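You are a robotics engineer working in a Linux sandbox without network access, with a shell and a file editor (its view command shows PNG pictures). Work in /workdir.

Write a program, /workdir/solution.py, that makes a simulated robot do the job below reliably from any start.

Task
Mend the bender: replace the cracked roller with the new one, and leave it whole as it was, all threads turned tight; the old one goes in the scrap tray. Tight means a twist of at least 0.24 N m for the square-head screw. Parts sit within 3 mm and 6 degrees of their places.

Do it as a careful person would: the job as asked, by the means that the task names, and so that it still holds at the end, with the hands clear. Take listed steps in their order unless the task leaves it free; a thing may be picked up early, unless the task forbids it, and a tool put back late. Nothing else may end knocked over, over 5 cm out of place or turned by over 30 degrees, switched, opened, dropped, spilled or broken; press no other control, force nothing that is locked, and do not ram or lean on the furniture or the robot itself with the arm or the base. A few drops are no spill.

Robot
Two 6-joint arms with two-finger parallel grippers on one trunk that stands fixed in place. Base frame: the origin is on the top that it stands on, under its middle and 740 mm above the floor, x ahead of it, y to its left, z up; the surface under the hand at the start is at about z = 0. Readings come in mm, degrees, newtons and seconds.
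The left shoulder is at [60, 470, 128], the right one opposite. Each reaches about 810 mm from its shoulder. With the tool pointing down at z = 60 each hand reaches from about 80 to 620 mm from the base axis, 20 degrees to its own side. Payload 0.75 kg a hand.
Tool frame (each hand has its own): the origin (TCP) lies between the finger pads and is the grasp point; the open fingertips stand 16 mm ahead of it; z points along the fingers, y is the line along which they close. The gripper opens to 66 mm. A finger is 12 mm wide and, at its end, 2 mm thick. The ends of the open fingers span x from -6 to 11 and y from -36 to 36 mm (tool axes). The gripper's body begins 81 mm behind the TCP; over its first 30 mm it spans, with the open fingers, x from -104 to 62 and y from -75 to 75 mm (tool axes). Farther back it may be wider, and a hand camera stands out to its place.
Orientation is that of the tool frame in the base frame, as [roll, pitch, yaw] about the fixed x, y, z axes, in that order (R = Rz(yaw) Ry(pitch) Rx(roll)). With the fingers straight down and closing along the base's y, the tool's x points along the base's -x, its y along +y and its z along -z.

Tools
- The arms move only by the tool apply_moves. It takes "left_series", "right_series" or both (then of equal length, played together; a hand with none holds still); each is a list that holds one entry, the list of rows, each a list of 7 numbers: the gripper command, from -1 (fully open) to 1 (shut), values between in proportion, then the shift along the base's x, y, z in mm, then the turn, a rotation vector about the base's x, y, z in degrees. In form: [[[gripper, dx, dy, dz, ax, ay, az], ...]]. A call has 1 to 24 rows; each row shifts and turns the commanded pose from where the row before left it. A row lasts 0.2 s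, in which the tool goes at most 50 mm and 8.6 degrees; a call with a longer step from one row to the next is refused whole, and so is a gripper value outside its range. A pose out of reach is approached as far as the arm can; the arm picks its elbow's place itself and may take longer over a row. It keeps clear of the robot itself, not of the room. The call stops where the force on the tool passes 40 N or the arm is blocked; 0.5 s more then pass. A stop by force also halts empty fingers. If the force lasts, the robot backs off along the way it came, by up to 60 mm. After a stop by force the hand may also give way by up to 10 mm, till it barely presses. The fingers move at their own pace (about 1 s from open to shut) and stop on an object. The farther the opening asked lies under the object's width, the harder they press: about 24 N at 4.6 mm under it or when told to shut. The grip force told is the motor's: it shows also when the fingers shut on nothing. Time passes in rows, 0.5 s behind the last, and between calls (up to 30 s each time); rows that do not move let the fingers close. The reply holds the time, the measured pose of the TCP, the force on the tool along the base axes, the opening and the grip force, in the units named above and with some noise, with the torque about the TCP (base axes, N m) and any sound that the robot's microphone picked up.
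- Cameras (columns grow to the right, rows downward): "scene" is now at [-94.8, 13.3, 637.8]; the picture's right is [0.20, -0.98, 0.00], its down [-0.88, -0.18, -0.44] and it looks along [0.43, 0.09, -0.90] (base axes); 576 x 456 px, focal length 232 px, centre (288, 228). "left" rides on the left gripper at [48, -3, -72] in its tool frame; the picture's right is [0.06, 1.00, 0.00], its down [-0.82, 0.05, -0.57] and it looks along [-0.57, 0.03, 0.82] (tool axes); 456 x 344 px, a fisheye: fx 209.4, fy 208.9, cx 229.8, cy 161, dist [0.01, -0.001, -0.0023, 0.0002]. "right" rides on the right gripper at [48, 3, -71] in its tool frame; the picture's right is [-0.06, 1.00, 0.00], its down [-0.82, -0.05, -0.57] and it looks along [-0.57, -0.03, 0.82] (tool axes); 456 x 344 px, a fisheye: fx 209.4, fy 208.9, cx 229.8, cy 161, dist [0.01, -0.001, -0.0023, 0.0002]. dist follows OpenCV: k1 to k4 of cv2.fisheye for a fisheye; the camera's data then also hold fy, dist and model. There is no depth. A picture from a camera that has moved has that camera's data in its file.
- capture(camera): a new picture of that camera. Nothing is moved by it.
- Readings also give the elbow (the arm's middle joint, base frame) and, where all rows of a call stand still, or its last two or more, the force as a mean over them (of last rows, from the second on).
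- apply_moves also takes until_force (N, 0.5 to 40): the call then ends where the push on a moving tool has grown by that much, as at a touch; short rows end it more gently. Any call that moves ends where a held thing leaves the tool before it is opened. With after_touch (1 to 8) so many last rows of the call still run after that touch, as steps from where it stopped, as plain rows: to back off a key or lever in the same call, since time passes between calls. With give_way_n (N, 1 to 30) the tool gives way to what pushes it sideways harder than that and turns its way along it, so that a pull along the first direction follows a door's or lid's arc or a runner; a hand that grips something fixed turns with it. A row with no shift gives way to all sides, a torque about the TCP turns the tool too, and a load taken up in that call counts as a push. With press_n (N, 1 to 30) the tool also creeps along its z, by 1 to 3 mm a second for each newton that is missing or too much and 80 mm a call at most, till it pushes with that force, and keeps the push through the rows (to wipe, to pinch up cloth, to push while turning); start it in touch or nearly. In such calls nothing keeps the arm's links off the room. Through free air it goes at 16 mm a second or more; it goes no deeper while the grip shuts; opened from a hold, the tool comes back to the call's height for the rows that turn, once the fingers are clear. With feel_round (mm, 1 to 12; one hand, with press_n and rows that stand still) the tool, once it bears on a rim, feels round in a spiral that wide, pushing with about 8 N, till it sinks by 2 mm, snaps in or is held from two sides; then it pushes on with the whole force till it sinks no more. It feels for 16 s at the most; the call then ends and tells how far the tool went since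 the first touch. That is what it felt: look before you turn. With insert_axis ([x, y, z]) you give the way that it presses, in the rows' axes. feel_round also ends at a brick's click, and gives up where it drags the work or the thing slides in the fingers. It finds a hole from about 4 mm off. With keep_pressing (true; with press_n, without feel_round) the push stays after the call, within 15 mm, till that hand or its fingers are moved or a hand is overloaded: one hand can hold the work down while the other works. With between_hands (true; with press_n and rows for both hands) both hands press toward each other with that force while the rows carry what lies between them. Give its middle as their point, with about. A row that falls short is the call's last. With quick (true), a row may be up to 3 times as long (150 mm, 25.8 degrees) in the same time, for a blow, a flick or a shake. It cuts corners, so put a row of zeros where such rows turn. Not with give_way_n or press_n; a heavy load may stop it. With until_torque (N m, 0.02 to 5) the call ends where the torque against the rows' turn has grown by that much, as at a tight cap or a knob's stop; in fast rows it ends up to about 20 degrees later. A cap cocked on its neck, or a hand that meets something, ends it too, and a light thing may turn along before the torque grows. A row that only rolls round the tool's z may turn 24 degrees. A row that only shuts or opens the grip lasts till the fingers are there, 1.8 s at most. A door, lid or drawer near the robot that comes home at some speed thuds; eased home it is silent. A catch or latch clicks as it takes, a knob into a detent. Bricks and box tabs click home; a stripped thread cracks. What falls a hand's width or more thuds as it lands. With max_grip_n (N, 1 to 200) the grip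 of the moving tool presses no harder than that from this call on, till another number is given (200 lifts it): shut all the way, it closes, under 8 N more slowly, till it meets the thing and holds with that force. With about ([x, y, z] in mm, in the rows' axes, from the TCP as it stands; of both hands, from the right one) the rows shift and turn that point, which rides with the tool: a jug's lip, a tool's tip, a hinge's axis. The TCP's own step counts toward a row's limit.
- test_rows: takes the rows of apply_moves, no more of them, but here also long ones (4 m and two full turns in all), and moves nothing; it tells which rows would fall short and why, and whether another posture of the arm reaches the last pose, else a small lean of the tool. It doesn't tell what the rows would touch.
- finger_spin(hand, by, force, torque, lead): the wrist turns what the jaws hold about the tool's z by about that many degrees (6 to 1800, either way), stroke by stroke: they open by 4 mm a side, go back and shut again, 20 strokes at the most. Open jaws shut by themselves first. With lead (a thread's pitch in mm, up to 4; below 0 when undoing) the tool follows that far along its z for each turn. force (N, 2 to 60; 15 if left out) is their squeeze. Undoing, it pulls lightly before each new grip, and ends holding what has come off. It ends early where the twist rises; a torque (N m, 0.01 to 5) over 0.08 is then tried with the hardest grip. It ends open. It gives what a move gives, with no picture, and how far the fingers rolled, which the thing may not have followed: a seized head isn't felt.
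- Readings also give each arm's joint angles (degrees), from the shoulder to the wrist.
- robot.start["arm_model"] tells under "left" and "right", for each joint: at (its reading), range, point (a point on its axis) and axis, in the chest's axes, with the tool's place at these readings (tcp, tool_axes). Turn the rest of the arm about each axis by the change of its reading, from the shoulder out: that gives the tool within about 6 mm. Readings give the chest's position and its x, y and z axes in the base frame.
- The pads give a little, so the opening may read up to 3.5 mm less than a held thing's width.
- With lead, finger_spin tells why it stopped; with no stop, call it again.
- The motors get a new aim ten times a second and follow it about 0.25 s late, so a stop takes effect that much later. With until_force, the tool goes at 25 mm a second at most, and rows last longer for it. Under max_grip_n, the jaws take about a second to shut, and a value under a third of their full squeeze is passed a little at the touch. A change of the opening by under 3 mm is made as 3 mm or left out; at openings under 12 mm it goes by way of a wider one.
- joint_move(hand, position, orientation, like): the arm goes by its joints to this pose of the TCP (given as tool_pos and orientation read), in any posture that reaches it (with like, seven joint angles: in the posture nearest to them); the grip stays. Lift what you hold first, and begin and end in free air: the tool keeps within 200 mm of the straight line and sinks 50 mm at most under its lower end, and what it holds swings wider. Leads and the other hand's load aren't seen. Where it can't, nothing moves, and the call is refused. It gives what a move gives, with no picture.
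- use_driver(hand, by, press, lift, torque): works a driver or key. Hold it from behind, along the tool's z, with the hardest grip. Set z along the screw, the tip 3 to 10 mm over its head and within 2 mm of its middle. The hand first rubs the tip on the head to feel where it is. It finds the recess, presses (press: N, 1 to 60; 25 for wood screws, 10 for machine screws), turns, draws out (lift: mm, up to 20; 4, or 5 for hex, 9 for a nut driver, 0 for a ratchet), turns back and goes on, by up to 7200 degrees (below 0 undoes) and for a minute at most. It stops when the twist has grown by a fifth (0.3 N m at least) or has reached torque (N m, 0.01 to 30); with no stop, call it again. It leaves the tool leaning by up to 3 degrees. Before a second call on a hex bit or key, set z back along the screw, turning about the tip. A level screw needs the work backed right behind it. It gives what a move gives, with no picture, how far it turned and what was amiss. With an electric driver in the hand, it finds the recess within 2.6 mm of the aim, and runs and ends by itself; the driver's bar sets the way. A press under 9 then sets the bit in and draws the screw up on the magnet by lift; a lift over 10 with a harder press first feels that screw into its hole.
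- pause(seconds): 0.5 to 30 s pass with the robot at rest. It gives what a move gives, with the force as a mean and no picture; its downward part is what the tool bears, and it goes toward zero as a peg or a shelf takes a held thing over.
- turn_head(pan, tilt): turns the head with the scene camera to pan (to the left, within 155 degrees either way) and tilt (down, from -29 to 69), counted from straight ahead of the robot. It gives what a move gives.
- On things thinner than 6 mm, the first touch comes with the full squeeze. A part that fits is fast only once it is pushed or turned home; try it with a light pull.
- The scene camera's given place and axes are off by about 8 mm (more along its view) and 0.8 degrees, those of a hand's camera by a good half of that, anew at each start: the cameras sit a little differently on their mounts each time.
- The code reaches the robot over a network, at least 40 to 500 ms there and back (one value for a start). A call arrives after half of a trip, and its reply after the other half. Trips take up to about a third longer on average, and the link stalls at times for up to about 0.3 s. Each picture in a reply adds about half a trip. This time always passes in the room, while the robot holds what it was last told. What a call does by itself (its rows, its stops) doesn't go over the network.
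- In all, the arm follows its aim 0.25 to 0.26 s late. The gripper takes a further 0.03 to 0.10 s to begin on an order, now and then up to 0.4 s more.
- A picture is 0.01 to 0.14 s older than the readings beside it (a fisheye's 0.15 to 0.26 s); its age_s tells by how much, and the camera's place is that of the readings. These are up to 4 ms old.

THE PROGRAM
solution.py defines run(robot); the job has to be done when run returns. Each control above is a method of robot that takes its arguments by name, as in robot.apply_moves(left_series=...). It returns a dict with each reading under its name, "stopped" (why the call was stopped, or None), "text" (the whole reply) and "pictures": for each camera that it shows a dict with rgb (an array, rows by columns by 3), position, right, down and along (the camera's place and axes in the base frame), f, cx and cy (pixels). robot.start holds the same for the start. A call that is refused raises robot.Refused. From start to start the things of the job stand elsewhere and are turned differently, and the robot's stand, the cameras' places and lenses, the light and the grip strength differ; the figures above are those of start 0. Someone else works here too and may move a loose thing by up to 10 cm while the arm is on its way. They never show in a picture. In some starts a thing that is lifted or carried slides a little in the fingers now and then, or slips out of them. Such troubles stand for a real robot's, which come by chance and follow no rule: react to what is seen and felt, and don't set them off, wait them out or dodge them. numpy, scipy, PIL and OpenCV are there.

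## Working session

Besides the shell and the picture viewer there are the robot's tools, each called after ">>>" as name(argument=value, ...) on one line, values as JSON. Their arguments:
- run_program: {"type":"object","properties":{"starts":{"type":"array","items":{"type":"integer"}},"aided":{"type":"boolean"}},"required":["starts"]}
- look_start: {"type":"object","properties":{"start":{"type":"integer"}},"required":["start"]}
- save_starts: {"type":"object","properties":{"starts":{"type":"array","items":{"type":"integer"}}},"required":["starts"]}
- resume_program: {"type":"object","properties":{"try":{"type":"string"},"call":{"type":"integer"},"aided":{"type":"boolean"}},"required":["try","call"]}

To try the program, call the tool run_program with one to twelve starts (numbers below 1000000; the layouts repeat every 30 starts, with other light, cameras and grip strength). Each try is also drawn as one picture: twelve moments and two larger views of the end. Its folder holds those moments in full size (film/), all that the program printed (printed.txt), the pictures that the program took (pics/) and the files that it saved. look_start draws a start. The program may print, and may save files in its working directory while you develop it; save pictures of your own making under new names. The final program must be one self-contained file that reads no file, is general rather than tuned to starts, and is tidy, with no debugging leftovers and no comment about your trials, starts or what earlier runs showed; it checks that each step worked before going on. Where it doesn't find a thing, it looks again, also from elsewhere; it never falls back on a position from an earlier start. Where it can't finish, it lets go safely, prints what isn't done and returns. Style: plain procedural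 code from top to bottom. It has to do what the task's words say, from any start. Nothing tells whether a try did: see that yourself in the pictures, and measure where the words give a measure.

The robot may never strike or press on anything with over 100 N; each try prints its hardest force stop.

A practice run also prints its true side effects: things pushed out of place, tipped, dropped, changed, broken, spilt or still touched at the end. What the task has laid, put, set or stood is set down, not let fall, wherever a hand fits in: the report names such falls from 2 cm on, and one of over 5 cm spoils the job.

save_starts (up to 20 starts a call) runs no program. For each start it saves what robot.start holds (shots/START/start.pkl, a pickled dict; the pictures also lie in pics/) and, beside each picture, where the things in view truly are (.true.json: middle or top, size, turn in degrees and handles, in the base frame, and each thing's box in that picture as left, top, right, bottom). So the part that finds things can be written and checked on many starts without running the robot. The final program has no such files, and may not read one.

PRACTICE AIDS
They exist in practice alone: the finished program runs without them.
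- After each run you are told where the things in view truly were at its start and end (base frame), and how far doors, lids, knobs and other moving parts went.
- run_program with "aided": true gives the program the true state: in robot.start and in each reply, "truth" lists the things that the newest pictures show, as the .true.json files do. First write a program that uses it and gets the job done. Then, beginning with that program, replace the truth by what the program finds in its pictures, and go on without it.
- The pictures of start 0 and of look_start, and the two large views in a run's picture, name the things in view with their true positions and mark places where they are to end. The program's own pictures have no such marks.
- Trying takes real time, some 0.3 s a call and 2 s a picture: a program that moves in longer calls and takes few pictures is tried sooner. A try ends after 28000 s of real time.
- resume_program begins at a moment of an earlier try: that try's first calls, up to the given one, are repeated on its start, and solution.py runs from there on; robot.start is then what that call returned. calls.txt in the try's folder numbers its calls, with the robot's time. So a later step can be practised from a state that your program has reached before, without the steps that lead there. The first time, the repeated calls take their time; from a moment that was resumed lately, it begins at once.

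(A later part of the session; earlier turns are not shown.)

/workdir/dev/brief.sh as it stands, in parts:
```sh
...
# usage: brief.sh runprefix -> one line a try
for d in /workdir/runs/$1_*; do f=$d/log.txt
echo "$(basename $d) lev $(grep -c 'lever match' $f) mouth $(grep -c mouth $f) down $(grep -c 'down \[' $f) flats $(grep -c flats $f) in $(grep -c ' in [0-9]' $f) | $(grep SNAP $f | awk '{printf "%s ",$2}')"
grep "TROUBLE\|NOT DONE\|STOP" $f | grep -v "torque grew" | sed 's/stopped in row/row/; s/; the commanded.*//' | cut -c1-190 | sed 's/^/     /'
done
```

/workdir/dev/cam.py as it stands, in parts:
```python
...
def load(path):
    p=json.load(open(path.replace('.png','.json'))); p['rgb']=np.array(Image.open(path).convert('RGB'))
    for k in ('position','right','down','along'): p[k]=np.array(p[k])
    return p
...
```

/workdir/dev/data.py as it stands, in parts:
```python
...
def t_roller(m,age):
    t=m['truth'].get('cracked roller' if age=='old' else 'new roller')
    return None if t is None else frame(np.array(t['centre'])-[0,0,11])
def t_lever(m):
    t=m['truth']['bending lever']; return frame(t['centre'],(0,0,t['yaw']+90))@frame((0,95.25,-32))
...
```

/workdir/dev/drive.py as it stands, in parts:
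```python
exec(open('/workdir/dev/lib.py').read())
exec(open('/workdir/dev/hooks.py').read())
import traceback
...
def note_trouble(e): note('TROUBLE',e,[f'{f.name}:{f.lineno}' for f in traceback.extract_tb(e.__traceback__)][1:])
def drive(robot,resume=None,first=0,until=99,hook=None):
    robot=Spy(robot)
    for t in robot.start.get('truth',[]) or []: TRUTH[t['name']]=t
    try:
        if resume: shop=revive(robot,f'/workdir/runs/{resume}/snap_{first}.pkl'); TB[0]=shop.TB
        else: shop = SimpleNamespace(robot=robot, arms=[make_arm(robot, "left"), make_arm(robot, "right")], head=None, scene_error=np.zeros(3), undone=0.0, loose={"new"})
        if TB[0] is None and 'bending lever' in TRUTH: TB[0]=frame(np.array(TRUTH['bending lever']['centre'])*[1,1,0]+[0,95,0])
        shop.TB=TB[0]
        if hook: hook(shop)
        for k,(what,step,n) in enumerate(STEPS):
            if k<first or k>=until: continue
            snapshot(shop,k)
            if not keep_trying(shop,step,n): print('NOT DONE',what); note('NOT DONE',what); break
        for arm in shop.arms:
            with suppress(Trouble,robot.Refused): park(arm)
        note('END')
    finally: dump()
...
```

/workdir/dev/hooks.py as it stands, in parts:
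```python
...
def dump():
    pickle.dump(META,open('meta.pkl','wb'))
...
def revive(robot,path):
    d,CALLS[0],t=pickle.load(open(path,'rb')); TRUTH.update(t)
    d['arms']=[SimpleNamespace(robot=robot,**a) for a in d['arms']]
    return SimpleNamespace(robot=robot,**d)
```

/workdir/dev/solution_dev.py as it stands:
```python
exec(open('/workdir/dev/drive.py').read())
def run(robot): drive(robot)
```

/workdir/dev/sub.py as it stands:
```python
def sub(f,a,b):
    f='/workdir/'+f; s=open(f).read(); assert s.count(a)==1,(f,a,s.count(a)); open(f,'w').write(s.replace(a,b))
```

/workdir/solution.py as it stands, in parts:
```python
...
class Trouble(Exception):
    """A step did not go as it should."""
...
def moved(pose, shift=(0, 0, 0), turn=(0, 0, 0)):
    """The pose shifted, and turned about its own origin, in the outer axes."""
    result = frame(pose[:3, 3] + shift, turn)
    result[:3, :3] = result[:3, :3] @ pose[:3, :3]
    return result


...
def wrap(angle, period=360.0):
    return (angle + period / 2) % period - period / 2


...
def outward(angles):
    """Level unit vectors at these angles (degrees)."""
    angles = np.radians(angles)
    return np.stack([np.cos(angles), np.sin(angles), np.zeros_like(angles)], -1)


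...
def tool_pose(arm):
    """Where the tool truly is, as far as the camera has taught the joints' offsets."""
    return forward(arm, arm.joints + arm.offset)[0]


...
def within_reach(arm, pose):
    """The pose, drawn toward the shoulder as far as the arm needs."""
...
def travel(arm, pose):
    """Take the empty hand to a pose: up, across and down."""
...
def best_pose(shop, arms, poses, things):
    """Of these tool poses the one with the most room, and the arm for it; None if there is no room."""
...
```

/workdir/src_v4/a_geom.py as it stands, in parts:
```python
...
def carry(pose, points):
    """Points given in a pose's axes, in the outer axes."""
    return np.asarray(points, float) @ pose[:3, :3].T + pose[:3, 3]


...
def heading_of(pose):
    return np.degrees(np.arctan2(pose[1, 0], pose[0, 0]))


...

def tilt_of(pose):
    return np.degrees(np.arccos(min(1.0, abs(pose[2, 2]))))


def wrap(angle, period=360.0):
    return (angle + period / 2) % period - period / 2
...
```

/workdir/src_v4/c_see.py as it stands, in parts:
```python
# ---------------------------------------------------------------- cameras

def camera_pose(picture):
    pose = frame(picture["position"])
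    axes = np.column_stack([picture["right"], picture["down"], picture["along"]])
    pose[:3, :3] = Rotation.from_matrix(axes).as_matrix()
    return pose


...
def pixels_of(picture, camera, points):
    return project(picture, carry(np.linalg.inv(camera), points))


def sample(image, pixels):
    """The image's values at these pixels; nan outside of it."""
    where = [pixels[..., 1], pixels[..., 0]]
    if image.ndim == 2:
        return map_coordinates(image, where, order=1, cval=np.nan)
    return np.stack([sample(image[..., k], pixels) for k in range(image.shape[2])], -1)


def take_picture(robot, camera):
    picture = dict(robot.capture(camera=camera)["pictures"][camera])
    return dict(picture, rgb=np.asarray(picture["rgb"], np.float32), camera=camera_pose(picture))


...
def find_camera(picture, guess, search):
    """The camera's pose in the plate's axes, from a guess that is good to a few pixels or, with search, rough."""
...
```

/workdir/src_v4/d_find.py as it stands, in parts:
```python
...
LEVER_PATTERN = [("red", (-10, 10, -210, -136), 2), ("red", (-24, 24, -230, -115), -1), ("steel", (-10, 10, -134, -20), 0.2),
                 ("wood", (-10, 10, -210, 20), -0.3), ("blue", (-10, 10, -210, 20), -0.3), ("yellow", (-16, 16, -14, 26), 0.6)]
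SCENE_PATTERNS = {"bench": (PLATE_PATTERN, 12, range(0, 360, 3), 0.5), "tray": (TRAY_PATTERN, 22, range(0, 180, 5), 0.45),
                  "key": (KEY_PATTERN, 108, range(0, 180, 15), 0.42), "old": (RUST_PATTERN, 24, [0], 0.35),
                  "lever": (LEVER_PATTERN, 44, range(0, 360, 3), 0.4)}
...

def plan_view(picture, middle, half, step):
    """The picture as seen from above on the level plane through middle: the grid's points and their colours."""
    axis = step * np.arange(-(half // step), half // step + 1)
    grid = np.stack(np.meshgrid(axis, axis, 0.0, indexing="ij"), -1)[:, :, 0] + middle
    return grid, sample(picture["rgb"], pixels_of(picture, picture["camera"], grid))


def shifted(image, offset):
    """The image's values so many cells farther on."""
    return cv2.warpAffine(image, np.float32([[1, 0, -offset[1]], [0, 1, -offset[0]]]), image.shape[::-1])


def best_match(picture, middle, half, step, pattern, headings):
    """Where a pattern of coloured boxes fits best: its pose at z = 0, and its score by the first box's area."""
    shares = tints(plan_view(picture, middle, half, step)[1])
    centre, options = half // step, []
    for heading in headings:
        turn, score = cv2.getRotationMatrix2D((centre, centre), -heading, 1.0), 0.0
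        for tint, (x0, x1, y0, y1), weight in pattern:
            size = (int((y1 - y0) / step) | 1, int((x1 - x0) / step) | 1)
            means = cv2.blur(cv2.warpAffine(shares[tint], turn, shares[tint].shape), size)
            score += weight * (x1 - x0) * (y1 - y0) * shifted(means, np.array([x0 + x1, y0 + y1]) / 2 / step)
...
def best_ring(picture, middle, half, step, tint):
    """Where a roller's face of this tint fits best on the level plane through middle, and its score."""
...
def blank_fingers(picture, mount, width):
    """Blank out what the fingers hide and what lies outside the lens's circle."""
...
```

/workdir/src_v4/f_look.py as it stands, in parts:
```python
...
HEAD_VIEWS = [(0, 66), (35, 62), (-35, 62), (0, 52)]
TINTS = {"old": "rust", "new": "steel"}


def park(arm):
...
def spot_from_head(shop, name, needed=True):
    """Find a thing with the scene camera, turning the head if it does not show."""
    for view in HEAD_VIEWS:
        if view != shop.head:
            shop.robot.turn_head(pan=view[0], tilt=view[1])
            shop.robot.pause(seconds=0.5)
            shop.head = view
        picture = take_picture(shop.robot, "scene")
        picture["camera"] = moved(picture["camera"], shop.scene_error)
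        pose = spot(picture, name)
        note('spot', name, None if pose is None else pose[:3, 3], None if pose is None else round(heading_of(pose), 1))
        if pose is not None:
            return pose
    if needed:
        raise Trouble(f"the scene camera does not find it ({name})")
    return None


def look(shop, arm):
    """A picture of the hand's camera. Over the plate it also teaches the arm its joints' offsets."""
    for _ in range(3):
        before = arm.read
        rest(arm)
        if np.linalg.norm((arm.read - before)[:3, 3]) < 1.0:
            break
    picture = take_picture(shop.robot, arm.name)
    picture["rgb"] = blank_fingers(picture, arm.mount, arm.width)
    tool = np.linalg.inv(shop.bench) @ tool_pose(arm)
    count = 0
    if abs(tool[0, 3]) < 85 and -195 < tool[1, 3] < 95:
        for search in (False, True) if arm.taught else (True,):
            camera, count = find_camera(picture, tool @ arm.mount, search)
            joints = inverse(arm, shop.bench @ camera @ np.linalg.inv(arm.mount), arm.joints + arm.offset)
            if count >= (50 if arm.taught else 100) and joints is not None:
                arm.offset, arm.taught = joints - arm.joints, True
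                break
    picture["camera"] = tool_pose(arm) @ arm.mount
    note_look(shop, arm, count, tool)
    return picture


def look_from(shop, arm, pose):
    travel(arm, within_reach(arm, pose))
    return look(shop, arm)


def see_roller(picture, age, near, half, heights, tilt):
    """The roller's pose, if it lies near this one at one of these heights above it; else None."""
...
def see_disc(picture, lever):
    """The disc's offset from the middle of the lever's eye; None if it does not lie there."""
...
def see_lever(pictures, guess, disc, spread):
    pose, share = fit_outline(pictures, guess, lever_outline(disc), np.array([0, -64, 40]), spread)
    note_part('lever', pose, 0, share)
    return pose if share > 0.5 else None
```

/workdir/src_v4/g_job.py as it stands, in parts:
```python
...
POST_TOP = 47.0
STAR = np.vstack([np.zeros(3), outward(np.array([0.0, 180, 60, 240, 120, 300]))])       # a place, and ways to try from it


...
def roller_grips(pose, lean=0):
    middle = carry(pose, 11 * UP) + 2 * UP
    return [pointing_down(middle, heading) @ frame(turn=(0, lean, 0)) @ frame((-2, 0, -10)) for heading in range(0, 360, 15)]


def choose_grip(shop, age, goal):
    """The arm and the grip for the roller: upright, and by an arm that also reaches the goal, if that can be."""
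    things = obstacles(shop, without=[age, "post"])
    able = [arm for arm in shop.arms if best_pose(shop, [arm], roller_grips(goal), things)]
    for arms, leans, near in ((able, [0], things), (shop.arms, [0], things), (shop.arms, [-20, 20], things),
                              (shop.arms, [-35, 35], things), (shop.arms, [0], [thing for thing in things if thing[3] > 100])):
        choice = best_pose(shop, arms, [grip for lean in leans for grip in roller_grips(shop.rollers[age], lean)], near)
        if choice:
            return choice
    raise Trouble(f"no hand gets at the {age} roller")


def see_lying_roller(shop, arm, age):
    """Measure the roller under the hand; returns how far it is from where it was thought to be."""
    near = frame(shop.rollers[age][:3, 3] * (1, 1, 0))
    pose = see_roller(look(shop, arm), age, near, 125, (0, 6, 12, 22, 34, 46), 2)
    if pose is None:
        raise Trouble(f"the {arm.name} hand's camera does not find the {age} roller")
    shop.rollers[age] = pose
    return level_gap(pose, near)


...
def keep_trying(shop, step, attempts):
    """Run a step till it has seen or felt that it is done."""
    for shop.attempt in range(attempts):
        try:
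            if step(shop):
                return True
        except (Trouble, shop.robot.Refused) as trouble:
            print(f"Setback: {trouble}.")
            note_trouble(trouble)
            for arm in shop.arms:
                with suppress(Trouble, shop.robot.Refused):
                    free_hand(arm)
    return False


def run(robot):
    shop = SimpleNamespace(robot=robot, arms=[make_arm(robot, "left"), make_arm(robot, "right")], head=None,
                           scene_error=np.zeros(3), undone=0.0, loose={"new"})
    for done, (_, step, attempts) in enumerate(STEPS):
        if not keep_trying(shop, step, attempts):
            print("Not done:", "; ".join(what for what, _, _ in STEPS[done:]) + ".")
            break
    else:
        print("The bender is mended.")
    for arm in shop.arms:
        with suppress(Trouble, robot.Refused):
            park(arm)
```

```bash
cd /workdir && python3 - <<'E'
exec(open('dev/sub.py').read())
sub('src/c_see.py','''def take_picture(robot, camera):
    picture = dict(robot.capture(camera=camera)["pictures"][camera])
    return dict(picture, rgb=np.asarray(picture["rgb"], np.float32), camera=camera_pose(picture))
''','''def plan_view(picture, middle, half, step):
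    """The picture as seen from above on the level plane through middle: the grid's points and their colours."""
    axis = step * np.arange(-(half // step), half // step + 1)
    grid = np.stack(np.meshgrid(axis, axis, 0.0, indexing="ij"), -1)[:, :, 0] + middle
    return grid, sample(picture["rgb"], pixels_of(picture, picture["camera"], grid))


def colour_gains(picture):
    """The factors on red, green and blue that take out a camera's cast, judged by the table top."""
    rgb = plan_view(picture, (260, picture["camera"][1, 3], 0), 200, 8)[1].reshape(-1, 3)
    rgb = rgb[(rgb.max(1) < 245) & (rgb.min(1) > 45)]
    return TABLE_COLOUR / np.median(rgb / rgb[:, 1:2], axis=0) if len(rgb) > 100 else np.ones(3, np.float32)


def take_picture(shop, camera):
    """A picture in true colours; each camera's first one gives its gains."""
    picture = dict(shop.robot.capture(camera=camera)["pictures"][camera])
    picture.update(rgb=np.asarray(picture["rgb"], np.float32), camera=camera_pose(picture))
    gains = shop.gains.setdefault(camera, colour_gains(picture))
    return dict(picture, rgb=np.minimum(picture["rgb"] * gains, 255 * gains.min()))
''')
sub('src/c_see.py','''# ---------------------------------------------------------------- cameras
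''','''# ---------------------------------------------------------------- cameras

TABLE_COLOUR = np.array([1.15, 1.0, 0.75], np.float32)      # the wood's red, green and blue in plain light

''')
sub('src/d_find.py','''def plan_view(picture, middle, half, step):
    """The picture as seen from above on the level plane through middle: the grid's points and their colours."""
    axis = step * np.arange(-(half // step), half // step + 1)
    grid = np.stack(np.meshgrid(axis, axis, 0.0, indexing="ij"), -1)[:, :, 0] + middle
    return grid, sample(picture["rgb"], pixels_of(picture, picture["camera"], grid))


''','')
sub('src/f_look.py','take_picture(shop.robot, "scene")','take_picture(shop, "scene")')
sub('src/f_look.py','take_picture(shop.robot, arm.name)','take_picture(shop, arm.name)')
sub('src/g_job.py','take_picture(shop.robot, arm.name)','take_picture(shop, arm.name)')
sub('src/g_job.py','head=None,\n                           scene_error','head=None,\n                           gains={}, scene_error')
sub('dev/drive.py','head=None, scene_error','head=None, gains={}, scene_error')
sub('dev/hooks.py',"return SimpleNamespace(robot=robot,**d)","d.setdefault('gains',{}); return SimpleNamespace(robot=robot,**d)")
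sub('src/a_geom.py','''def tilt_of(pose):
    return np.degrees(np.arccos(min(1.0, abs(pose[2, 2]))))


''','')
open('dev/lib.py','a').write('''def tilt_of(pose): return np.degrees(np.arccos(min(1.0, abs(pose[2, 2]))))\n''')
E
cat dev/t_scene.py; nproc; cat > dev/t_reg.py <<'E'
# regression of detectors on recorded pictures, raw vs balanced
exec(open('/workdir/dev/data.py').read())
from multiprocessing import Pool
LOGS=[]
def note(*a): pass
def note_part(name,pose,score,share): LOGS.append((name,pose,score,share))
def prep(pic,g):
    p=dict(pic); p['rgb']=p['rgb'].astype(np.float32); p['camera']=camera_pose(p)
    if g is not None: p['rgb']=np.minimum(p['rgb']*g,255*g.min())
    return p
def one(f):
    M=pickle.load(open(f,'rb')); G={}; out=[]; run=f.split('/')[-2]
    if not M or M[0]['call']>10: return out
    for m in M:
        G.setdefault(m['name'],colour_gains(prep(m['pic'],None)))
        st=m['stack']; res=[]
        for g in (None,G[m['name']]):
            p=prep(m['pic'],g); LOGS.clear()
            if m['name']=='scene':
                if 'go_over_roller' not in st or ('s',m['call']//12) in G and g is None: break
                G['s',m['call']//12]=1; r=[]
                for n,(pat,h,hd,least) in SCENE_PATTERNS.items():
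                    if n in('bench','lever'): hd=range(0,360,6)
                    r.append(('S'+n,best_match(p,(220,0,h),540,3,pat,hd)[1]))
                r.append(('Snew',best_ring(p,(220,0,22),520,2,'steel')[1])); res.append(r); continue
            if 'tool' not in m: break
            p['rgb']=blank_fingers(p,np.linalg.inv(m['tool'])@m['camera'],m['width']); p['camera']=m['camera']; r=[]
            if m['n']: r.append(('plate',find_camera(p,np.linalg.inv(m['bench'])@m['camera'],False)[1]))
            if 'see_lying_roller' in st or 'see_held_roller' in st:
                age='new' if 'fit_new_roller' in st else 'old'; t=t_roller(m,age)
                if t is not None:
                    see_roller(p,age,t,60,(-5,0,5),3); k=('L' if 'see_lying_roller' in st else 'H')+age; r+=[(k+' score',LOGS[-1][2]),(k+' share',LOGS[-1][3])]
            if ('find_lever' in st or 'centre_disc' in st) and 'bending lever' in m['truth']:
                t=t_lever(m); see_disc(p,t); r+=[('disc score',LOGS[-1][2]),('disc share',LOGS[-1][3])]
                if 'find_lever' in st:
                    gs,sc=best_match(p,carry(t,(0,-95,46)),230,2,LEVER_PATTERN,heading_of(t)+np.arange(-6,7,2)); see_lever([p],gs,None,(6,6,.5,.3,.1,3)); r+=[('lever score',sc),('lever share',LOGS[-1][3])]
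            res.append(r)
        if len(res)==2: out+=[(a[0],run,m['call'],a[1],b[1]) for a,b in zip(*res)]
    return out
if __name__=='__main__':
    fs=[f for p in sys.argv[1:] for f in sorted(glob.glob(f'/workdir/runs/{p}/meta.pkl'))]
    with Pool(4) as P: R=sum(P.map(one,fs,1),[])
    pickle.dump(R,open('/tmp/reg.pkl','wb'))
    for k in sorted({r[0] for r in R}):
        A=np.array([r[3:] for r in R if r[0]==k]); print(f'{k:12}',len(A),np.percentile(A[:,0],[0,1,5,50]),np.percentile(A[:,1],[0,1,5,50]))
E
time OMP_NUM_THREADS=1 python3 dev/t_reg.py '030_*' '035_*' '037_*' '034_*'
```

```text
exec(open('/workdir/dev/lib.py').read())
for i in range(30):
    p=start_of(i)['pictures']['scene']; t=truth_of(i); p['camera']=camera_pose(p)
    b=spot(p,'bench'); d=b[:2,3]-np.array(t['bending lever']['centre'])[:2]-[0,95]
    k,sk=best_match(p,(220,0,108),540,3,KEY_PATTERN,range(0,180,15)); l,sl=best_match(p,(220,0,44),540,3,LEVER_PATTERN,range(0,360,3))
    o,so=best_match(p,(220,0,24),540,3,RUST_PATTERN,[0])
    print(i,d.round(),round(heading_of(b),1),'key',(k[:2,3]-t['box key']['centre'][:2]-d).round(),round(sk,2),'lever',(l-b)[:2,3].round(),round(heading_of(l)),round(sl,2),'rust',round(so,2),o[:2,3])
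2
Hnew score   166 [0.21 0.31 0.41 0.62] [0.34 0.47 0.53 0.63]
Hnew share   166 [0.36 0.52 0.7  0.85] [0.44 0.66 0.72 0.85]
Hold score   54 [0.35 0.36 0.37 0.48] [0.35 0.36 0.37 0.48]
Hold share   54 [0.62 0.63 0.65 0.77] [0.61 0.62 0.65 0.77]
Lnew score   112 [0.54 0.55 0.6  0.8 ] [0.59 0.63 0.69 0.81]
Lnew share   112 [0.67 0.68 0.73 0.86] [0.61 0.67 0.72 0.86]
Lold score   54 [0.69 0.69 0.7  0.77] [0.68 0.69 0.71 0.79]
Lold share   54 [0.79 0.79 0.8  0.83] [0.78 0.78 0.79 0.83]
Sbench       78 [0.7  0.72 0.75 0.82] [0.74 0.74 0.75 0.83]
Skey         78 [0.58 0.59 0.69 0.82] [0.59 0.59 0.67 0.82]
Slever       78 [0.92 0.94 0.97 1.12] [0.99 0.99 1.   1.11]
Snew         78 [0.36 0.36 0.71 0.94] [0.52 0.52 0.76 0.95]
Sold         78 [0.25 0.44 0.55 0.73] [0.54 0.56 0.58 0.74]
Stray        78 [0.64 0.65 0.68 0.77] [0.64 0.65 0.67 0.77]
disc score   251 [0.33 0.41 0.48 0.58] [0.33 0.39 0.46 0.58]
disc share   251 [0.4  0.47 0.57 0.67] [0.42 0.46 0.57 0.67]
lever score  222 [0.47 0.49 0.52 0.86] [0.51 0.52 0.52 0.77]
lever share  222 [0.56 0.62 0.66 0.87] [0.59 0.61 0.67 0.88]
plate        1025 [ 48.  54.  63. 123.] [ 48.  54.  63. 124.]
real	3m22.384s
user	6m29.568s
sys	0m8.183s
```

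```bash
cd /workdir && python3 - <<'E'
exec(open('dev/sub.py').read())
sub('src/g_job.py','''        choice = best_pose(shop, arms, [grip for lean in leans for grip in roller_grips(shop.rollers[age], lean)], near)
''','''        grips = [grip for lean in leans for grip in roller_grips(shop.rollers[age], lean)]
        fresh = [grip for grip in grips if all(abs(wrap(heading_of(grip) - blind)) > 35 for blind in shop.blind[-2:])]
        choice = best_pose(shop, arms, fresh, near) or best_pose(shop, arms, grips, near)
''')
sub('src/g_job.py','''    if pose is None:
        raise Trouble(f"the {arm.name} hand's camera does not find the {age} roller")
''','''    if pose is None:
        shop.blind.append(heading_of(tool_pose(arm)))
        raise Trouble(f"the {arm.name} hand's camera does not find the {age} roller")
''')
sub('src/f_look.py','''def look_from(shop, arm, pose):
    travel(arm, within_reach(arm, pose))
''','''def look_from(shop, arm, pose):
    """Look from this pose or, after a setback, from another side of it each time."""
    travel(arm, within_reach(arm, moved(pose, 20 * STAR[shop.setbacks % len(STAR)])))
''')
sub('src/g_job.py','''STAR = np.vstack([np.zeros(3), outward(np.array([0.0, 180, 60, 240, 120, 300]))])       # a place, and ways to try from it
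''','')
sub('src/f_look.py','''TINTS = {"old": "rust", "new": "steel"}
''','''TINTS = {"old": "rust", "new": "steel"}
STAR = np.vstack([np.zeros(3), outward(np.array([0.0, 180, 60, 240, 120, 300]))])       # a place, and ways to try from it
''')
sub('src/g_job.py','''    for shop.attempt in range(attempts):
''','''    shop.setbacks = 0
    for shop.attempt in range(attempts):
''')
sub('src/g_job.py','''            note_trouble(trouble)
''','''            note_trouble(trouble)
            shop.setbacks += 1
''')
sub('src/g_job.py','gains={}, scene_error','gains={}, blind=[], scene_error')
sub('dev/drive.py','gains={}, scene_error','gains={}, blind=[], scene_error')
sub('dev/hooks.py',"d.setdefault('gains',{});","d.setdefault('gains',{}); d.setdefault('blind',[]);")
E
grep -H TROUBLE runs/0{2[3-9],3*}_*/log.txt | sed 's/runs\///; s/\/log.txt//; s/stopped in row/row/; s/; the commanded[^[]*//' | cut -c1-200; cp dev/solution_dev.py solution.py
```

```text
023_start1:#128 204s TROUBLE the scene camera does not find it (tray) ['scrap_old_roller:474', 'spot_from_head:53']
024_start7:#42 73s TROUBLE the right jaws stand at 0.0 mm instead of 10.8 mm ['undo_screw:158', 'check_grip:17']
024_start7:#96 122s TROUBLE the right fingers stand on something ['undo_screw:154', 'come_down_on_screw:134', 'come_down:33']
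024_start7:#192 280s TROUBLE the right fingers stand on something ['undo_screw:154', 'come_down_on_screw:134', 'come_down:33']
024_start7:#192 280s TROUBLE it found no way there; nothing moved ['undo_screw:153', 'look_from:77', 'travel:212', 'get_in_step:118', 'g:19', 'call:67', '_answer:53']
024_start9:#151 233s TROUBLE the right jaws stand at 0.0 mm instead of 49.8 mm ['fit_new_roller:492', 'hand_over:449', 'carry_roller:422', 'check_grip:17']
024_start9:#207 305s TROUBLE the right jaws stand at 0.0 mm instead of 21.7 mm ['put_lever_back:324', 'check_grip:17']
025_start2:#117 218s TROUBLE the left jaws stand at 0.0 mm instead of 49.8 mm ['scrap_old_roller:493', 'carry_roller:439', 'check_grip:17']
025_start2:#128 227s TROUBLE no hand gets at the old roller ['scrap_old_roller:485', 'go_over_roller:395', 'choose_grip:373']
025_start2:#134 227s TROUBLE no hand gets at the old roller ['scrap_old_roller:485', 'go_over_roller:395', 'choose_grip:373']
025_start2:#140 227s TROUBLE no hand gets at the old roller ['scrap_old_roller:485', 'go_over_roller:395', 'choose_grip:373']
025_start2:#146 227s TROUBLE no hand gets at the old roller ['scrap_old_roller:485', 'go_over_roller:395', 'choose_grip:373']
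025_start2:#152 227s TROUBLE no hand gets at the old roller ['scrap_old_roller:485', 'go_over_roller:395', 'choose_grip:373']
025_start2:#158 227s TROUBLE no hand gets at the old roller ['scrap_old_roller:485', 'go_over_roller:395', 'choose_grip:373']
025_start2:#164 227s TROUBLE no hand gets at the old roller ['scrap_old_roller:485', 'go_over_roller:395', 'choose_grip:373']
025_start2:#170 227s TROUBLE no hand gets at the old roller ['scrap_old_roller:485', 'go_over_roller:395', 'choose_grip:373']
025_start4:#263 451s TROUBLE the right hand does not reach [350. -20.  73.] ['put_lever_back:350', 'put_lever_aside:316', 'put:27', 'go:149', 'way_through:143']
025_start4:#325 543s TROUBLE the right hand does not reach [342. -17.  76.] ['put_lever_back:350', 'put_lever_aside:316', 'put:27', 'go:149', 'way_through:143']
026_start4:#449 737s TROUBLE the right hand was stopped: it fell short ['lift_lever:305', 'check_grip:18', 'check_way:11']
027_start11:#224 348s TROUBLE the disc does not show on the lever ['run_screw_in:194', 'centre_disc:160']
027_start11:#228 352s TROUBLE the disc does not show on the lever ['run_screw_in:194', 'centre_disc:160']
027_start11:#232 356s TROUBLE the disc does not show on the lever ['run_screw_in:194', 'centre_disc:160']
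027_start11:#236 360s TROUBLE the disc does not show on the lever ['run_screw_in:194', 'centre_disc:160']
027_start11:#240 363s TROUBLE the disc does not show on the lever ['run_screw_in:194', 'centre_disc:160']
027_start12:#195 297s TROUBLE the right jaws stand at 0.0 mm instead of 21.7 mm ['put_lever_back:345', 'check_grip:17']
027_start13:#81 149s TROUBLE the right jaws stand at 0.0 mm instead of 21.7 mm ['take_lever_off:317', 'lift_lever:291', 'check_grip:17']
027_start5:#303 586s TROUBLE the left jaws stand at 15.6 mm instead of 10.8 mm ['tighten_screw:223', 'check_grip:17']
030_start22:#157 252s TROUBLE the right hand does not reach [255.  95.  77.] ['fit_new_roller:540', 'lower_over_post:511', 'line_up:53', 'settle:167', 'way_through:143']
037_start34:#167 283s TROUBLE the right jaws stand at 0.0 mm instead of 49.8 mm ['fit_new_roller:544', 'carry_roller:447', 'check_grip:17']
037_start36:#155 239s TROUBLE the right hand does not reach [ 66. -98. 407.] ['fit_new_roller:544', 'carry_roller:444', 'go:149', 'way_through:143']
```

>>> run_program(starts=[63,1088,1004,1087,1083,1046,1018,1022], aided=true)

```text
start 63: the program ran to its end; ended at 497 s after 332 calls; force stops 0; side effects: none; picture: runs/044_start63/film.png
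truly, at the start (base frame, mm): new roller middle [400.0, -41.0, 11.0], turned 175.0 degrees; bending lever middle [305.0, 0.0, 32.0], turned -90.0 degrees; cover disc middle [305.0, 95.0, 51.0], turned -90.0 degrees; square-head screw middle [305.0, 95.0, 55.0], turned -90.0 degrees; cracked roller middle [305.0, 95.0, 23.0], turned -90.0 degrees; bender scrap top [418.0, 273.0, 4.0], turned -63.0 degrees; box key middle [346.0, -268.0, 63.0], turned -100.0 degrees; scrap tray middle [418.0, 273.0, 18.0], turned -63.0 degrees; key stand middle [346.0, -268.0, 14.0], turned -100.0 degrees; leaflet middle [636.0, 24.0, 133.0], turned -85.0 degrees
truly, at the end (base frame, mm): new roller middle [305.0, 95.0, 23.0], turned 43.0 degrees; bending lever middle [304.0, 0.0, 32.0], turned -90.0 degrees; cover disc middle [305.0, 94.0, 51.0], turned -90.0 degrees; square-head screw middle [305.0, 95.0, 55.0], turned -14.0 degrees; cracked roller middle [434.0, 279.0, 15.0], turned 150.0 degrees; bender scrap top [418.0, 273.0, 4.0], turned -63.0 degrees; box key middle [346.0, -268.0, 63.0], turned -100.0 degrees; key stand middle [346.0, -268.0, 14.0], turned -100.0 degrees; scrap tray middle [418.0, 273.0, 18.0], turned -63.0 degrees
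The screw was twisted with 0.47 N m.

start 1088: the program ran to its end; ended at 557 s after 327 calls; force stops 0; side effects: none; picture: runs/044_start1088/film.png
truly, at the start (base frame, mm): new roller middle [55.0, -95.0, 11.0], turned -7.0 degrees; bending lever middle [255.0, -100.0, 32.0], turned -90.0 degrees; cover disc middle [255.0, -5.0, 51.0], turned -90.0 degrees; square-head screw middle [255.0, -5.0, 55.0], turned -90.0 degrees; cracked roller middle [255.0, -5.0, 23.0], turned -90.0 degrees; bender scrap top [245.0, 243.0, 4.0], turned -74.0 degrees; box key middle [403.0, -321.0, 63.0], turned -58.0 degrees; leaflet middle [502.0, 13.0, 133.0], turned -104.0 degrees; scrap tray middle [245.0, 243.0, 18.0], turned -74.0 degrees; key stand middle [403.0, -321.0, 14.0], turned -58.0 degrees
truly, at the end (base frame, mm): new roller middle [255.0, -5.0, 23.0], turned 55.0 degrees; bending lever middle [256.0, -100.0, 32.0], turned -90.0 degrees; cover disc middle [256.0, -5.0, 51.0], turned -91.0 degrees; square-head screw middle [255.0, -5.0, 55.0], turned -15.0 degrees; cracked roller middle [254.0, 242.0, 15.0], turned -90.0 degrees; bender scrap top [245.0, 243.0, 4.0], turned -74.0 degrees; box key middle [403.0, -321.0, 63.0], turned -58.0 degrees; scrap tray middle [245.0, 243.0, 18.0], turned -74.0 degrees; key stand middle [403.0, -321.0, 14.0], turned -58.0 degrees
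The screw was twisted with 0.36 N m.
The screw was twisted with 0.34 N m.
The screw was twisted with 0.34 N m.

start 1004: the program ran to its end; ended at 636 s after 348 calls; force stops 0; side effects: none; picture: runs/044_start1004/film.png
truly, at the start (base frame, mm): new roller middle [207.0, -261.0, 11.0], turned 39.0 degrees; bending lever middle [205.0, -50.0, 32.0], turned -90.0 degrees; cover disc middle [205.0, 45.0, 51.0], turned -90.0 degrees; square-head screw middle [205.0, 45.0, 55.0], turned -90.0 degrees; cracked roller middle [205.0, 45.0, 23.0], turned -90.0 degrees; bender scrap top [229.0, 317.0, 4.0], turned -80.0 degrees; box key middle [361.0, -253.0, 63.0], turned -69.0 degrees; key stand middle [361.0, -253.0, 14.0], turned -69.0 degrees; leaflet middle [532.0, 31.0, 133.0], turned -93.0 degrees; scrap tray middle [229.0, 317.0, 18.0], turned -80.0 degrees
truly, at the end (base frame, mm): new roller middle [205.0, 45.0, 23.0], turned -127.0 degrees; bending lever middle [204.0, -50.0, 32.0], turned -90.0 degrees; cover disc middle [205.0, 46.0, 51.0], turned -91.0 degrees; square-head screw middle [205.0, 45.0, 55.0], turned -17.0 degrees; cracked roller middle [239.0, 321.0, 15.0], turned -99.0 degrees; bender scrap top [229.0, 317.0, 4.0], turned -80.0 degrees; scrap tray middle [229.0, 317.0, 18.0], turned -80.0 degrees; box key middle [361.0, -253.0, 63.0], turned -69.0 degrees; key stand middle [361.0, -253.0, 14.0], turned -69.0 degrees
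Setback: the right jaws stand at 0.0 mm instead of 49.8 mm.
The screw was twisted with 0.44 N m.

start 1087: the program ran to its end; ended at 196 s after 103 calls; force stops 0; side effects: none; picture: runs/044_start1087/film.png
truly, at the start (base frame, mm): new roller middle [134.0, -153.0, 11.0], turned -30.0 degrees; bending lever middle [255.0, -100.0, 32.0], turned -90.0 degrees; cover disc middle [255.0, -5.0, 51.0], turned -90.0 degrees; square-head screw middle [255.0, -5.0, 55.0], turned -90.0 degrees; cracked roller middle [255.0, -5.0, 23.0], turned -90.0 degrees; bender scrap top [243.0, 266.0, 4.0], turned -75.0 degrees; box key middle [275.0, -282.0, 63.0], turned -119.0 degrees; leaflet middle [519.0, 47.0, 133.0], turned -97.0 degrees; key stand middle [275.0, -282.0, 14.0], turned -119.0 degrees; scrap tray middle [243.0, 266.0, 18.0], turned -75.0 degrees
truly, at the end (base frame, mm): new roller middle [134.0, -153.0, 11.0], turned -30.0 degrees; bending lever middle [255.0, -100.0, 32.0], turned -90.0 degrees; cover disc middle [255.0, -7.0, 51.0], turned -90.0 degrees; square-head screw middle [255.0, -5.0, 60.0], turned 12.0 degrees; cracked roller middle [255.0, -5.0, 23.0], turned -90.0 degrees; bender scrap top [243.0, 266.0, 4.0], turned -75.0 degrees; box key middle [275.0, -282.0, 63.0], turned -119.0 degrees; key stand middle [275.0, -282.0, 14.0], turned -119.0 degrees; scrap tray middle [243.0, 266.0, 18.0], turned -75.0 degrees
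Setback: the right jaws stand at 15.8 mm instead of 10.8 mm.
Setback: the right jaws stand at 16.3 mm instead of 10.8 mm.
Setback: the right jaws stand at 16.3 mm instead of 10.8 mm.
Setback: the right jaws stand at 16.3 mm instead of 10.8 mm.
NOT DONE undo the screw

start 1083: the program ran to its end; ended at 545 s after 360 calls; force stops 0; side effects: none; picture: runs/044_start1083/film.png
truly, at the start (base frame, mm): new roller middle [400.0, -41.0, 11.0], turned 175.0 degrees; bending lever middle [305.0, 0.0, 32.0], turned -90.0 degrees; cover disc middle [305.0, 95.0, 51.0], turned -90.0 degrees; square-head screw middle [305.0, 95.0, 55.0], turned -90.0 degrees; cracked roller middle [305.0, 95.0, 23.0], turned -90.0 degrees; bender scrap top [418.0, 273.0, 4.0], turned -63.0 degrees; scrap tray middle [418.0, 273.0, 18.0], turned -63.0 degrees; box key middle [346.0, -268.0, 63.0], turned -100.0 degrees; key stand middle [346.0, -268.0, 14.0], turned -100.0 degrees; leaflet middle [636.0, 24.0, 133.0], turned -85.0 degrees
truly, at the end (base frame, mm): new roller middle [305.0, 95.0, 23.0], turned 27.0 degrees; bending lever middle [304.0, 0.0, 32.0], turned -90.0 degrees; cover disc middle [305.0, 94.0, 51.0], turned -91.0 degrees; square-head screw middle [305.0, 95.0, 55.0], turned -15.0 degrees; cracked roller middle [429.0, 272.0, 15.0], turned 150.0 degrees; bender scrap top [418.0, 273.0, 4.0], turned -63.0 degrees; box key middle [346.0, -268.0, 63.0], turned -100.0 degrees; key stand middle [346.0, -268.0, 14.0], turned -100.0 degrees; scrap tray middle [418.0, 273.0, 18.0], turned -63.0 degrees
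The screw was twisted with 0.35 N m.
The screw was twisted with 0.32 N m.
The screw was twisted with 0.44 N m.

start 1046: the program ran to its end; ended at 498 s after 297 calls; force stops 0; side effects: none; picture: runs/044_start1046/film.png
truly, at the start (base frame, mm): new roller middle [126.0, -69.0, 11.0], turned -8.0 degrees; bending lever middle [255.0, -100.0, 32.0], turned -90.0 degrees; cover disc middle [255.0, -5.0, 51.0], turned -90.0 degrees; square-head screw middle [255.0, -5.0, 55.0], turned -90.0 degrees; cracked roller middle [255.0, -5.0, 23.0], turned -90.0 degrees; bender scrap top [317.0, 256.0, 4.0], turned -60.0 degrees; box key middle [419.0, -251.0, 63.0], turned -112.0 degrees; scrap tray middle [317.0, 256.0, 18.0], turned -60.0 degrees; key stand middle [419.0, -251.0, 14.0], turned -112.0 degrees; leaflet middle [598.0, -128.0, 133.0], turned -95.0 degrees
truly, at the end (base frame, mm): new roller middle [255.0, -5.0, 23.0], turned 52.0 degrees; bending lever middle [255.0, -100.0, 32.0], turned -90.0 degrees; cover disc middle [255.0, -4.0, 51.0], turned -90.0 degrees; square-head screw middle [255.0, -5.0, 55.0], turned -28.0 degrees; cracked roller middle [336.0, 260.0, 15.0], turned 150.0 degrees; bender scrap top [317.0, 256.0, 4.0], turned -60.0 degrees; box key middle [419.0, -251.0, 63.0], turned -112.0 degrees; scrap tray middle [317.0, 256.0, 18.0], turned -60.0 degrees; key stand middle [419.0, -251.0, 14.0], turned -112.0 degrees
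The screw was twisted with 0.43 N m.

start 1018: the program ran to its end; ended at 547 s after 323 calls; force stops 0; side effects: none; picture: runs/044_start1018/film.png
truly, at the start (base frame, mm): new roller middle [116.0, -195.0, 11.0], turned -16.0 degrees; bending lever middle [205.0, -50.0, 32.0], turned -90.0 degrees; cover disc middle [205.0, 45.0, 51.0], turned -90.0 degrees; square-head screw middle [205.0, 45.0, 55.0], turned -90.0 degrees; cracked roller middle [205.0, 45.0, 23.0], turned -90.0 degrees; bender scrap top [299.0, 229.0, 4.0], turned -97.0 degrees; scrap tray middle [299.0, 229.0, 18.0], turned -97.0 degrees; box key middle [227.0, -298.0, 63.0], turned -74.0 degrees; leaflet middle [552.0, 6.0, 133.0], turned -91.0 degrees; key stand middle [227.0, -298.0, 14.0], turned -74.0 degrees
truly, at the end (base frame, mm): new roller middle [205.0, 45.0, 23.0], turned 45.0 degrees; bending lever middle [205.0, -50.0, 32.0], turned -90.0 degrees; cover disc middle [205.0, 46.0, 51.0], turned -91.0 degrees; square-head screw middle [205.0, 45.0, 55.0], turned -13.0 degrees; cracked roller middle [307.0, 228.0, 15.0], turned 145.0 degrees; bender scrap top [299.0, 229.0, 4.0], turned -97.0 degrees; box key middle [227.0, -298.0, 63.0], turned -74.0 degrees; key stand middle [227.0, -298.0, 14.0], turned -74.0 degrees; scrap tray middle [299.0, 229.0, 18.0], turned -97.0 degrees
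The screw was twisted with 0.40 N m.

start 1022: the program ran to its end; ended at 538 s after 323 calls; force stops 0; side effects: none; picture: runs/044_start1022/film.png
truly, at the start (base frame, mm): new roller middle [204.0, -268.0, 11.0], turned 157.0 degrees; bending lever middle [205.0, 50.0, 32.0], turned -90.0 degrees; cover disc middle [205.0, 145.0, 51.0], turned -90.0 degrees; square-head screw middle [205.0, 145.0, 55.0], turned -90.0 degrees; cracked roller middle [205.0, 145.0, 23.0], turned -90.0 degrees; bender scrap top [306.0, 385.0, 4.0], turned -113.0 degrees; scrap tray middle [306.0, 385.0, 18.0], turned -113.0 degrees; reinforcing bar middle [245.0, -774.0, 17.0], turned -90.0 degrees; bar rack middle [245.0, -795.0, 10.0], turned -90.0 degrees; box key middle [194.0, -130.0, 63.0], turned -85.0 degrees; reinforcing bar middle [245.0, -816.0, 17.0], turned -90.0 degrees; key stand middle [194.0, -130.0, 14.0], turned -85.0 degrees
truly, at the end (base frame, mm): new roller middle [205.0, 145.0, 23.0], turned -68.0 degrees; bending lever middle [204.0, 50.0, 32.0], turned -90.0 degrees; cover disc middle [205.0, 144.0, 51.0], turned -91.0 degrees; square-head screw middle [205.0, 145.0, 55.0], turned -32.0 degrees; cracked roller middle [311.0, 385.0, 15.0], turned 139.0 degrees; bender scrap top [306.0, 385.0, 4.0], turned -113.0 degrees; scrap tray middle [306.0, 385.0, 18.0], turned -113.0 degrees; box key middle [194.0, -130.0, 63.0], turned -85.0 degrees; key stand middle [194.0, -130.0, 14.0], turned -85.0 degrees; reinforcing bar middle [245.0, -774.0, 17.0], turned -90.0 degrees
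The screw was twisted with 0.44 N m.
```

```bash
cd /workdir && cut -c1-190 runs/044_start1087/log.txt; for s in 63 1046 1022 1018; do echo $s; grep " tight \| in [0-9]" runs/044_start$s/log.txt | tail -9 | cut -c1-120; done
```

```text
#0 0s SNAP 0
#5 6s seat True
#10 13s seat True
#13 16s spot bench [244.  -1.   0.] 1.0
#16 22s look n 199 jump [-10.6   8.3  -0.7]
#16 22s bench [253.7  -8.3   0. ] [ 0.4  0.4 -0.5 -0.7  0.8  1.4]
#20 30s look n 194 jump [-2.9 -8.2  1.4]
#20 30s bench [255.1  -4.2   0. ] [-0.7 -0.8  0.8  1.2  0.1  1.7]
#20 30s SNAP 1
#31 49s TROUBLE the right jaws stand at 15.8 mm instead of 10.8 mm ['undo_screw:143', 'check_grip:16']
#47 80s undo 270.0 [right [252.1  -2.9  78.5] z[-0.4  0.1] h0 F[-1.  3.  2.] M-0.01 w10.9]
#52 92s TROUBLE the right jaws stand at 16.3 mm instead of 10.8 mm ['undo_screw:143', 'check_grip:16']
#68 124s undo 540.0 [right [254.4  -2.9  79.1] z[0.2 0.5] h1 F[3. 6. 2.] M-0.01 w10.9]
#73 136s TROUBLE the right jaws stand at 16.3 mm instead of 10.8 mm ['undo_screw:143', 'check_grip:16']
#93 172s undo 810.0 [right [255.   -2.5  80.9] z[-0.1 -0.2] h0 F[2. 5. 4.] M-0.02 w11.1]
#98 185s TROUBLE the right jaws stand at 16.3 mm instead of 10.8 mm ['undo_screw:143', 'check_grip:16']
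#100 188s NOT DONE undo the screw
#103 196s END
63
#286 418s in 540 [left [305.3  96.1  80.2] z[-0.2 -0.2] h2 F[-1. -1. -1.] M0.05 w10.9] None
#291 432s in 810 [left [305.8  96.2  78.8] z[-0.3  0. ] h2 F[ 2. -3. -0.] M0.02 w10.8] None
#297 448s in 1080 [left [305.4  96.3  77.9] z[-0.4  0. ] h2 F[ 1. -4. -0.] M0.04 w10.9] None
#302 460s in 1350 [left [313.   96.6  79.5] z[ 0.7 -0.7] h-177 F[ 0.  1. -0.] M-0.16 w10.9] stopped in row 9 (left hand)
#323 486s tight [left [307.6  95.9  76. ] z[-0.1 -0.2] h90 F[ 1. -3.  0.] M0.20 w10.8]
#324 487s tight [left [307.4  95.9  76. ] z[-0.1 -0.1] h86 F[-0.  0.  0.] M0.23 w10.8]
#325 487s tight [left [307.4  96.1  75.9] z[-0.2 -0.1] h82 F[-0.  0.  0.] M0.29 w10.9]
#326 488s tight [left [307.2  96.1  75.9] z[-0.2 -0.1] h79 F[ 0.  0. -0.] M0.35 w10.9]
#327 489s tight [left [307.   96.1  75.9] z[-0.3 -0.1] h75 F[ 0. -0.  3.] M0.48 w11.1]
1046
#243 388s in 0 [right [254.9  -3.6  81.1] z[0.3 0. ] h90 F[-0. -2.  5.] M-0.03 w10.6] None
#248 403s in 270 [right [255.1  -3.2  79.4] z[ 0.1 -0.4] h90 F[ 1.  0. -0.] M0.02 w10.6] None
#254 419s in 540 [right [254.9  -3.4  78.9] z[0.2 0. ] h90 F[1. 1. 0.] M0.05 w10.6] None
#259 433s in 810 [right [254.8  -2.6  79.9] z[ 0.2 -0.2] h90 F[-0. -0. -1.] M-0.01 w10.6] None
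#264 447s in 1080 [right [255.1  -3.4  78.3] z[ 0.1 -0.3] h90 F[2. 2. 1.] M0.03 w10.6] None
#269 459s in 1350 [right [256.1   1.4  78.2] z[0.6 1. ] h-113 F[-1. -1.  1.] M-0.29 w11.0] stopped in row 11 (right hand
#291 488s tight [right [253.6  -0.5  75.4] z[-0.1 -0.1] h-115 F[ 0. -1. -1.] M0.41 w11.0]
#292 489s tight [right [253.8  -0.6  75.4] z[-0.1 -0.2] h-119 F[ 0.  1. -1.] M0.43 w11.0]
1022
#272 429s in 0 [left [206.5 145.2  80.8] z[-0.3 -0.2] h1 F[-2.  1. 12.] M0.08 w11.0] None
#277 443s in 270 [left [206.3 145.3  80.9] z[-0.3 -0.3] h1 F[-2. -3.  0.] M0.03 w11.0] None
#282 459s in 540 [left [205.5 145.2  80.6] z[-0.7 -0.3] h1 F[-1. -3.  0.] M0.04 w11.0] None
#287 474s in 810 [left [205.7 145.4  80.2] z[-0.7 -0.3] h0 F[-0. -7.  0.] M0.07 w11.0] None
#293 491s in 1080 [left [204.3 145.1  79. ] z[-0.7  0. ] h0 F[-1. -4.  0.] M0.06 w11.0] None
#298 504s in 1350 [left [212.8 143.2  80.1] z[ 0.9 -0.9] h156 F[-2.  2.  1.] M-0.22 w11.0] stopped in row 11 (left hand)
#316 529s tight [left [209.4 146.6  77. ] z[-0.3  0.1] h153 F[-1.  0. -0.] M0.31 w11.0]
#317 530s tight [left [209.3 146.5  77. ] z[-0.5  0. ] h149 F[ 1. -1.  0.] M0.38 w11.0]
#318 530s tight [left [209.2 146.4  77. ] z[-0.5 -0. ] h146 F[ 1. -1. -0.] M0.44 w11.0]
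1018
#275 471s in 1080 [left [201.   42.9  76.7] z[-0.5  0.1] h1 F[ 0. -3. -1.] M0.02 w10.9] None
#282 487s in 1350 [left [207.2  43.3  79. ] z[ 0.9 -0.6] h-176 F[-0.  2.  0.] M-0.13 w10.9] stopped in row 9 (left hand)
#312 532s tight [left [202.2  43.2  76.9] z[-0. -0.] h91 F[-1.  0. -0.] M0.19 w10.9]
#313 534s tight [left [202.1  43.2  76.9] z[-0.1 -0. ] h88 F[-1.  0. -0.] M0.23 w10.9]
#314 534s tight [left [201.9  43.2  76.9] z[-0.3 -0.1] h84 F[-1.  1. -1.] M0.33 w10.9]
#315 535s tight [left [201.7  43.2  76.9] z[-0.3 -0.2] h80 F[-2. -2.  1.] M0.31 w10.9]
#316 536s tight [left [201.6  43.1  76.9] z[-0.3 -0.1] h77 F[-1. -2.  1.] M0.40 w11.3]
#317 537s tight [left [201.  43.  77.] z[-0.3 -0.1] h72 F[-2.  0.  0.] M0.38 w11.7]
#318 538s tight [left [200.8  43.   77. ] z[-0.3 -0.2] h68 F[-2. -0. -1.] M0.36 w12.5]
```

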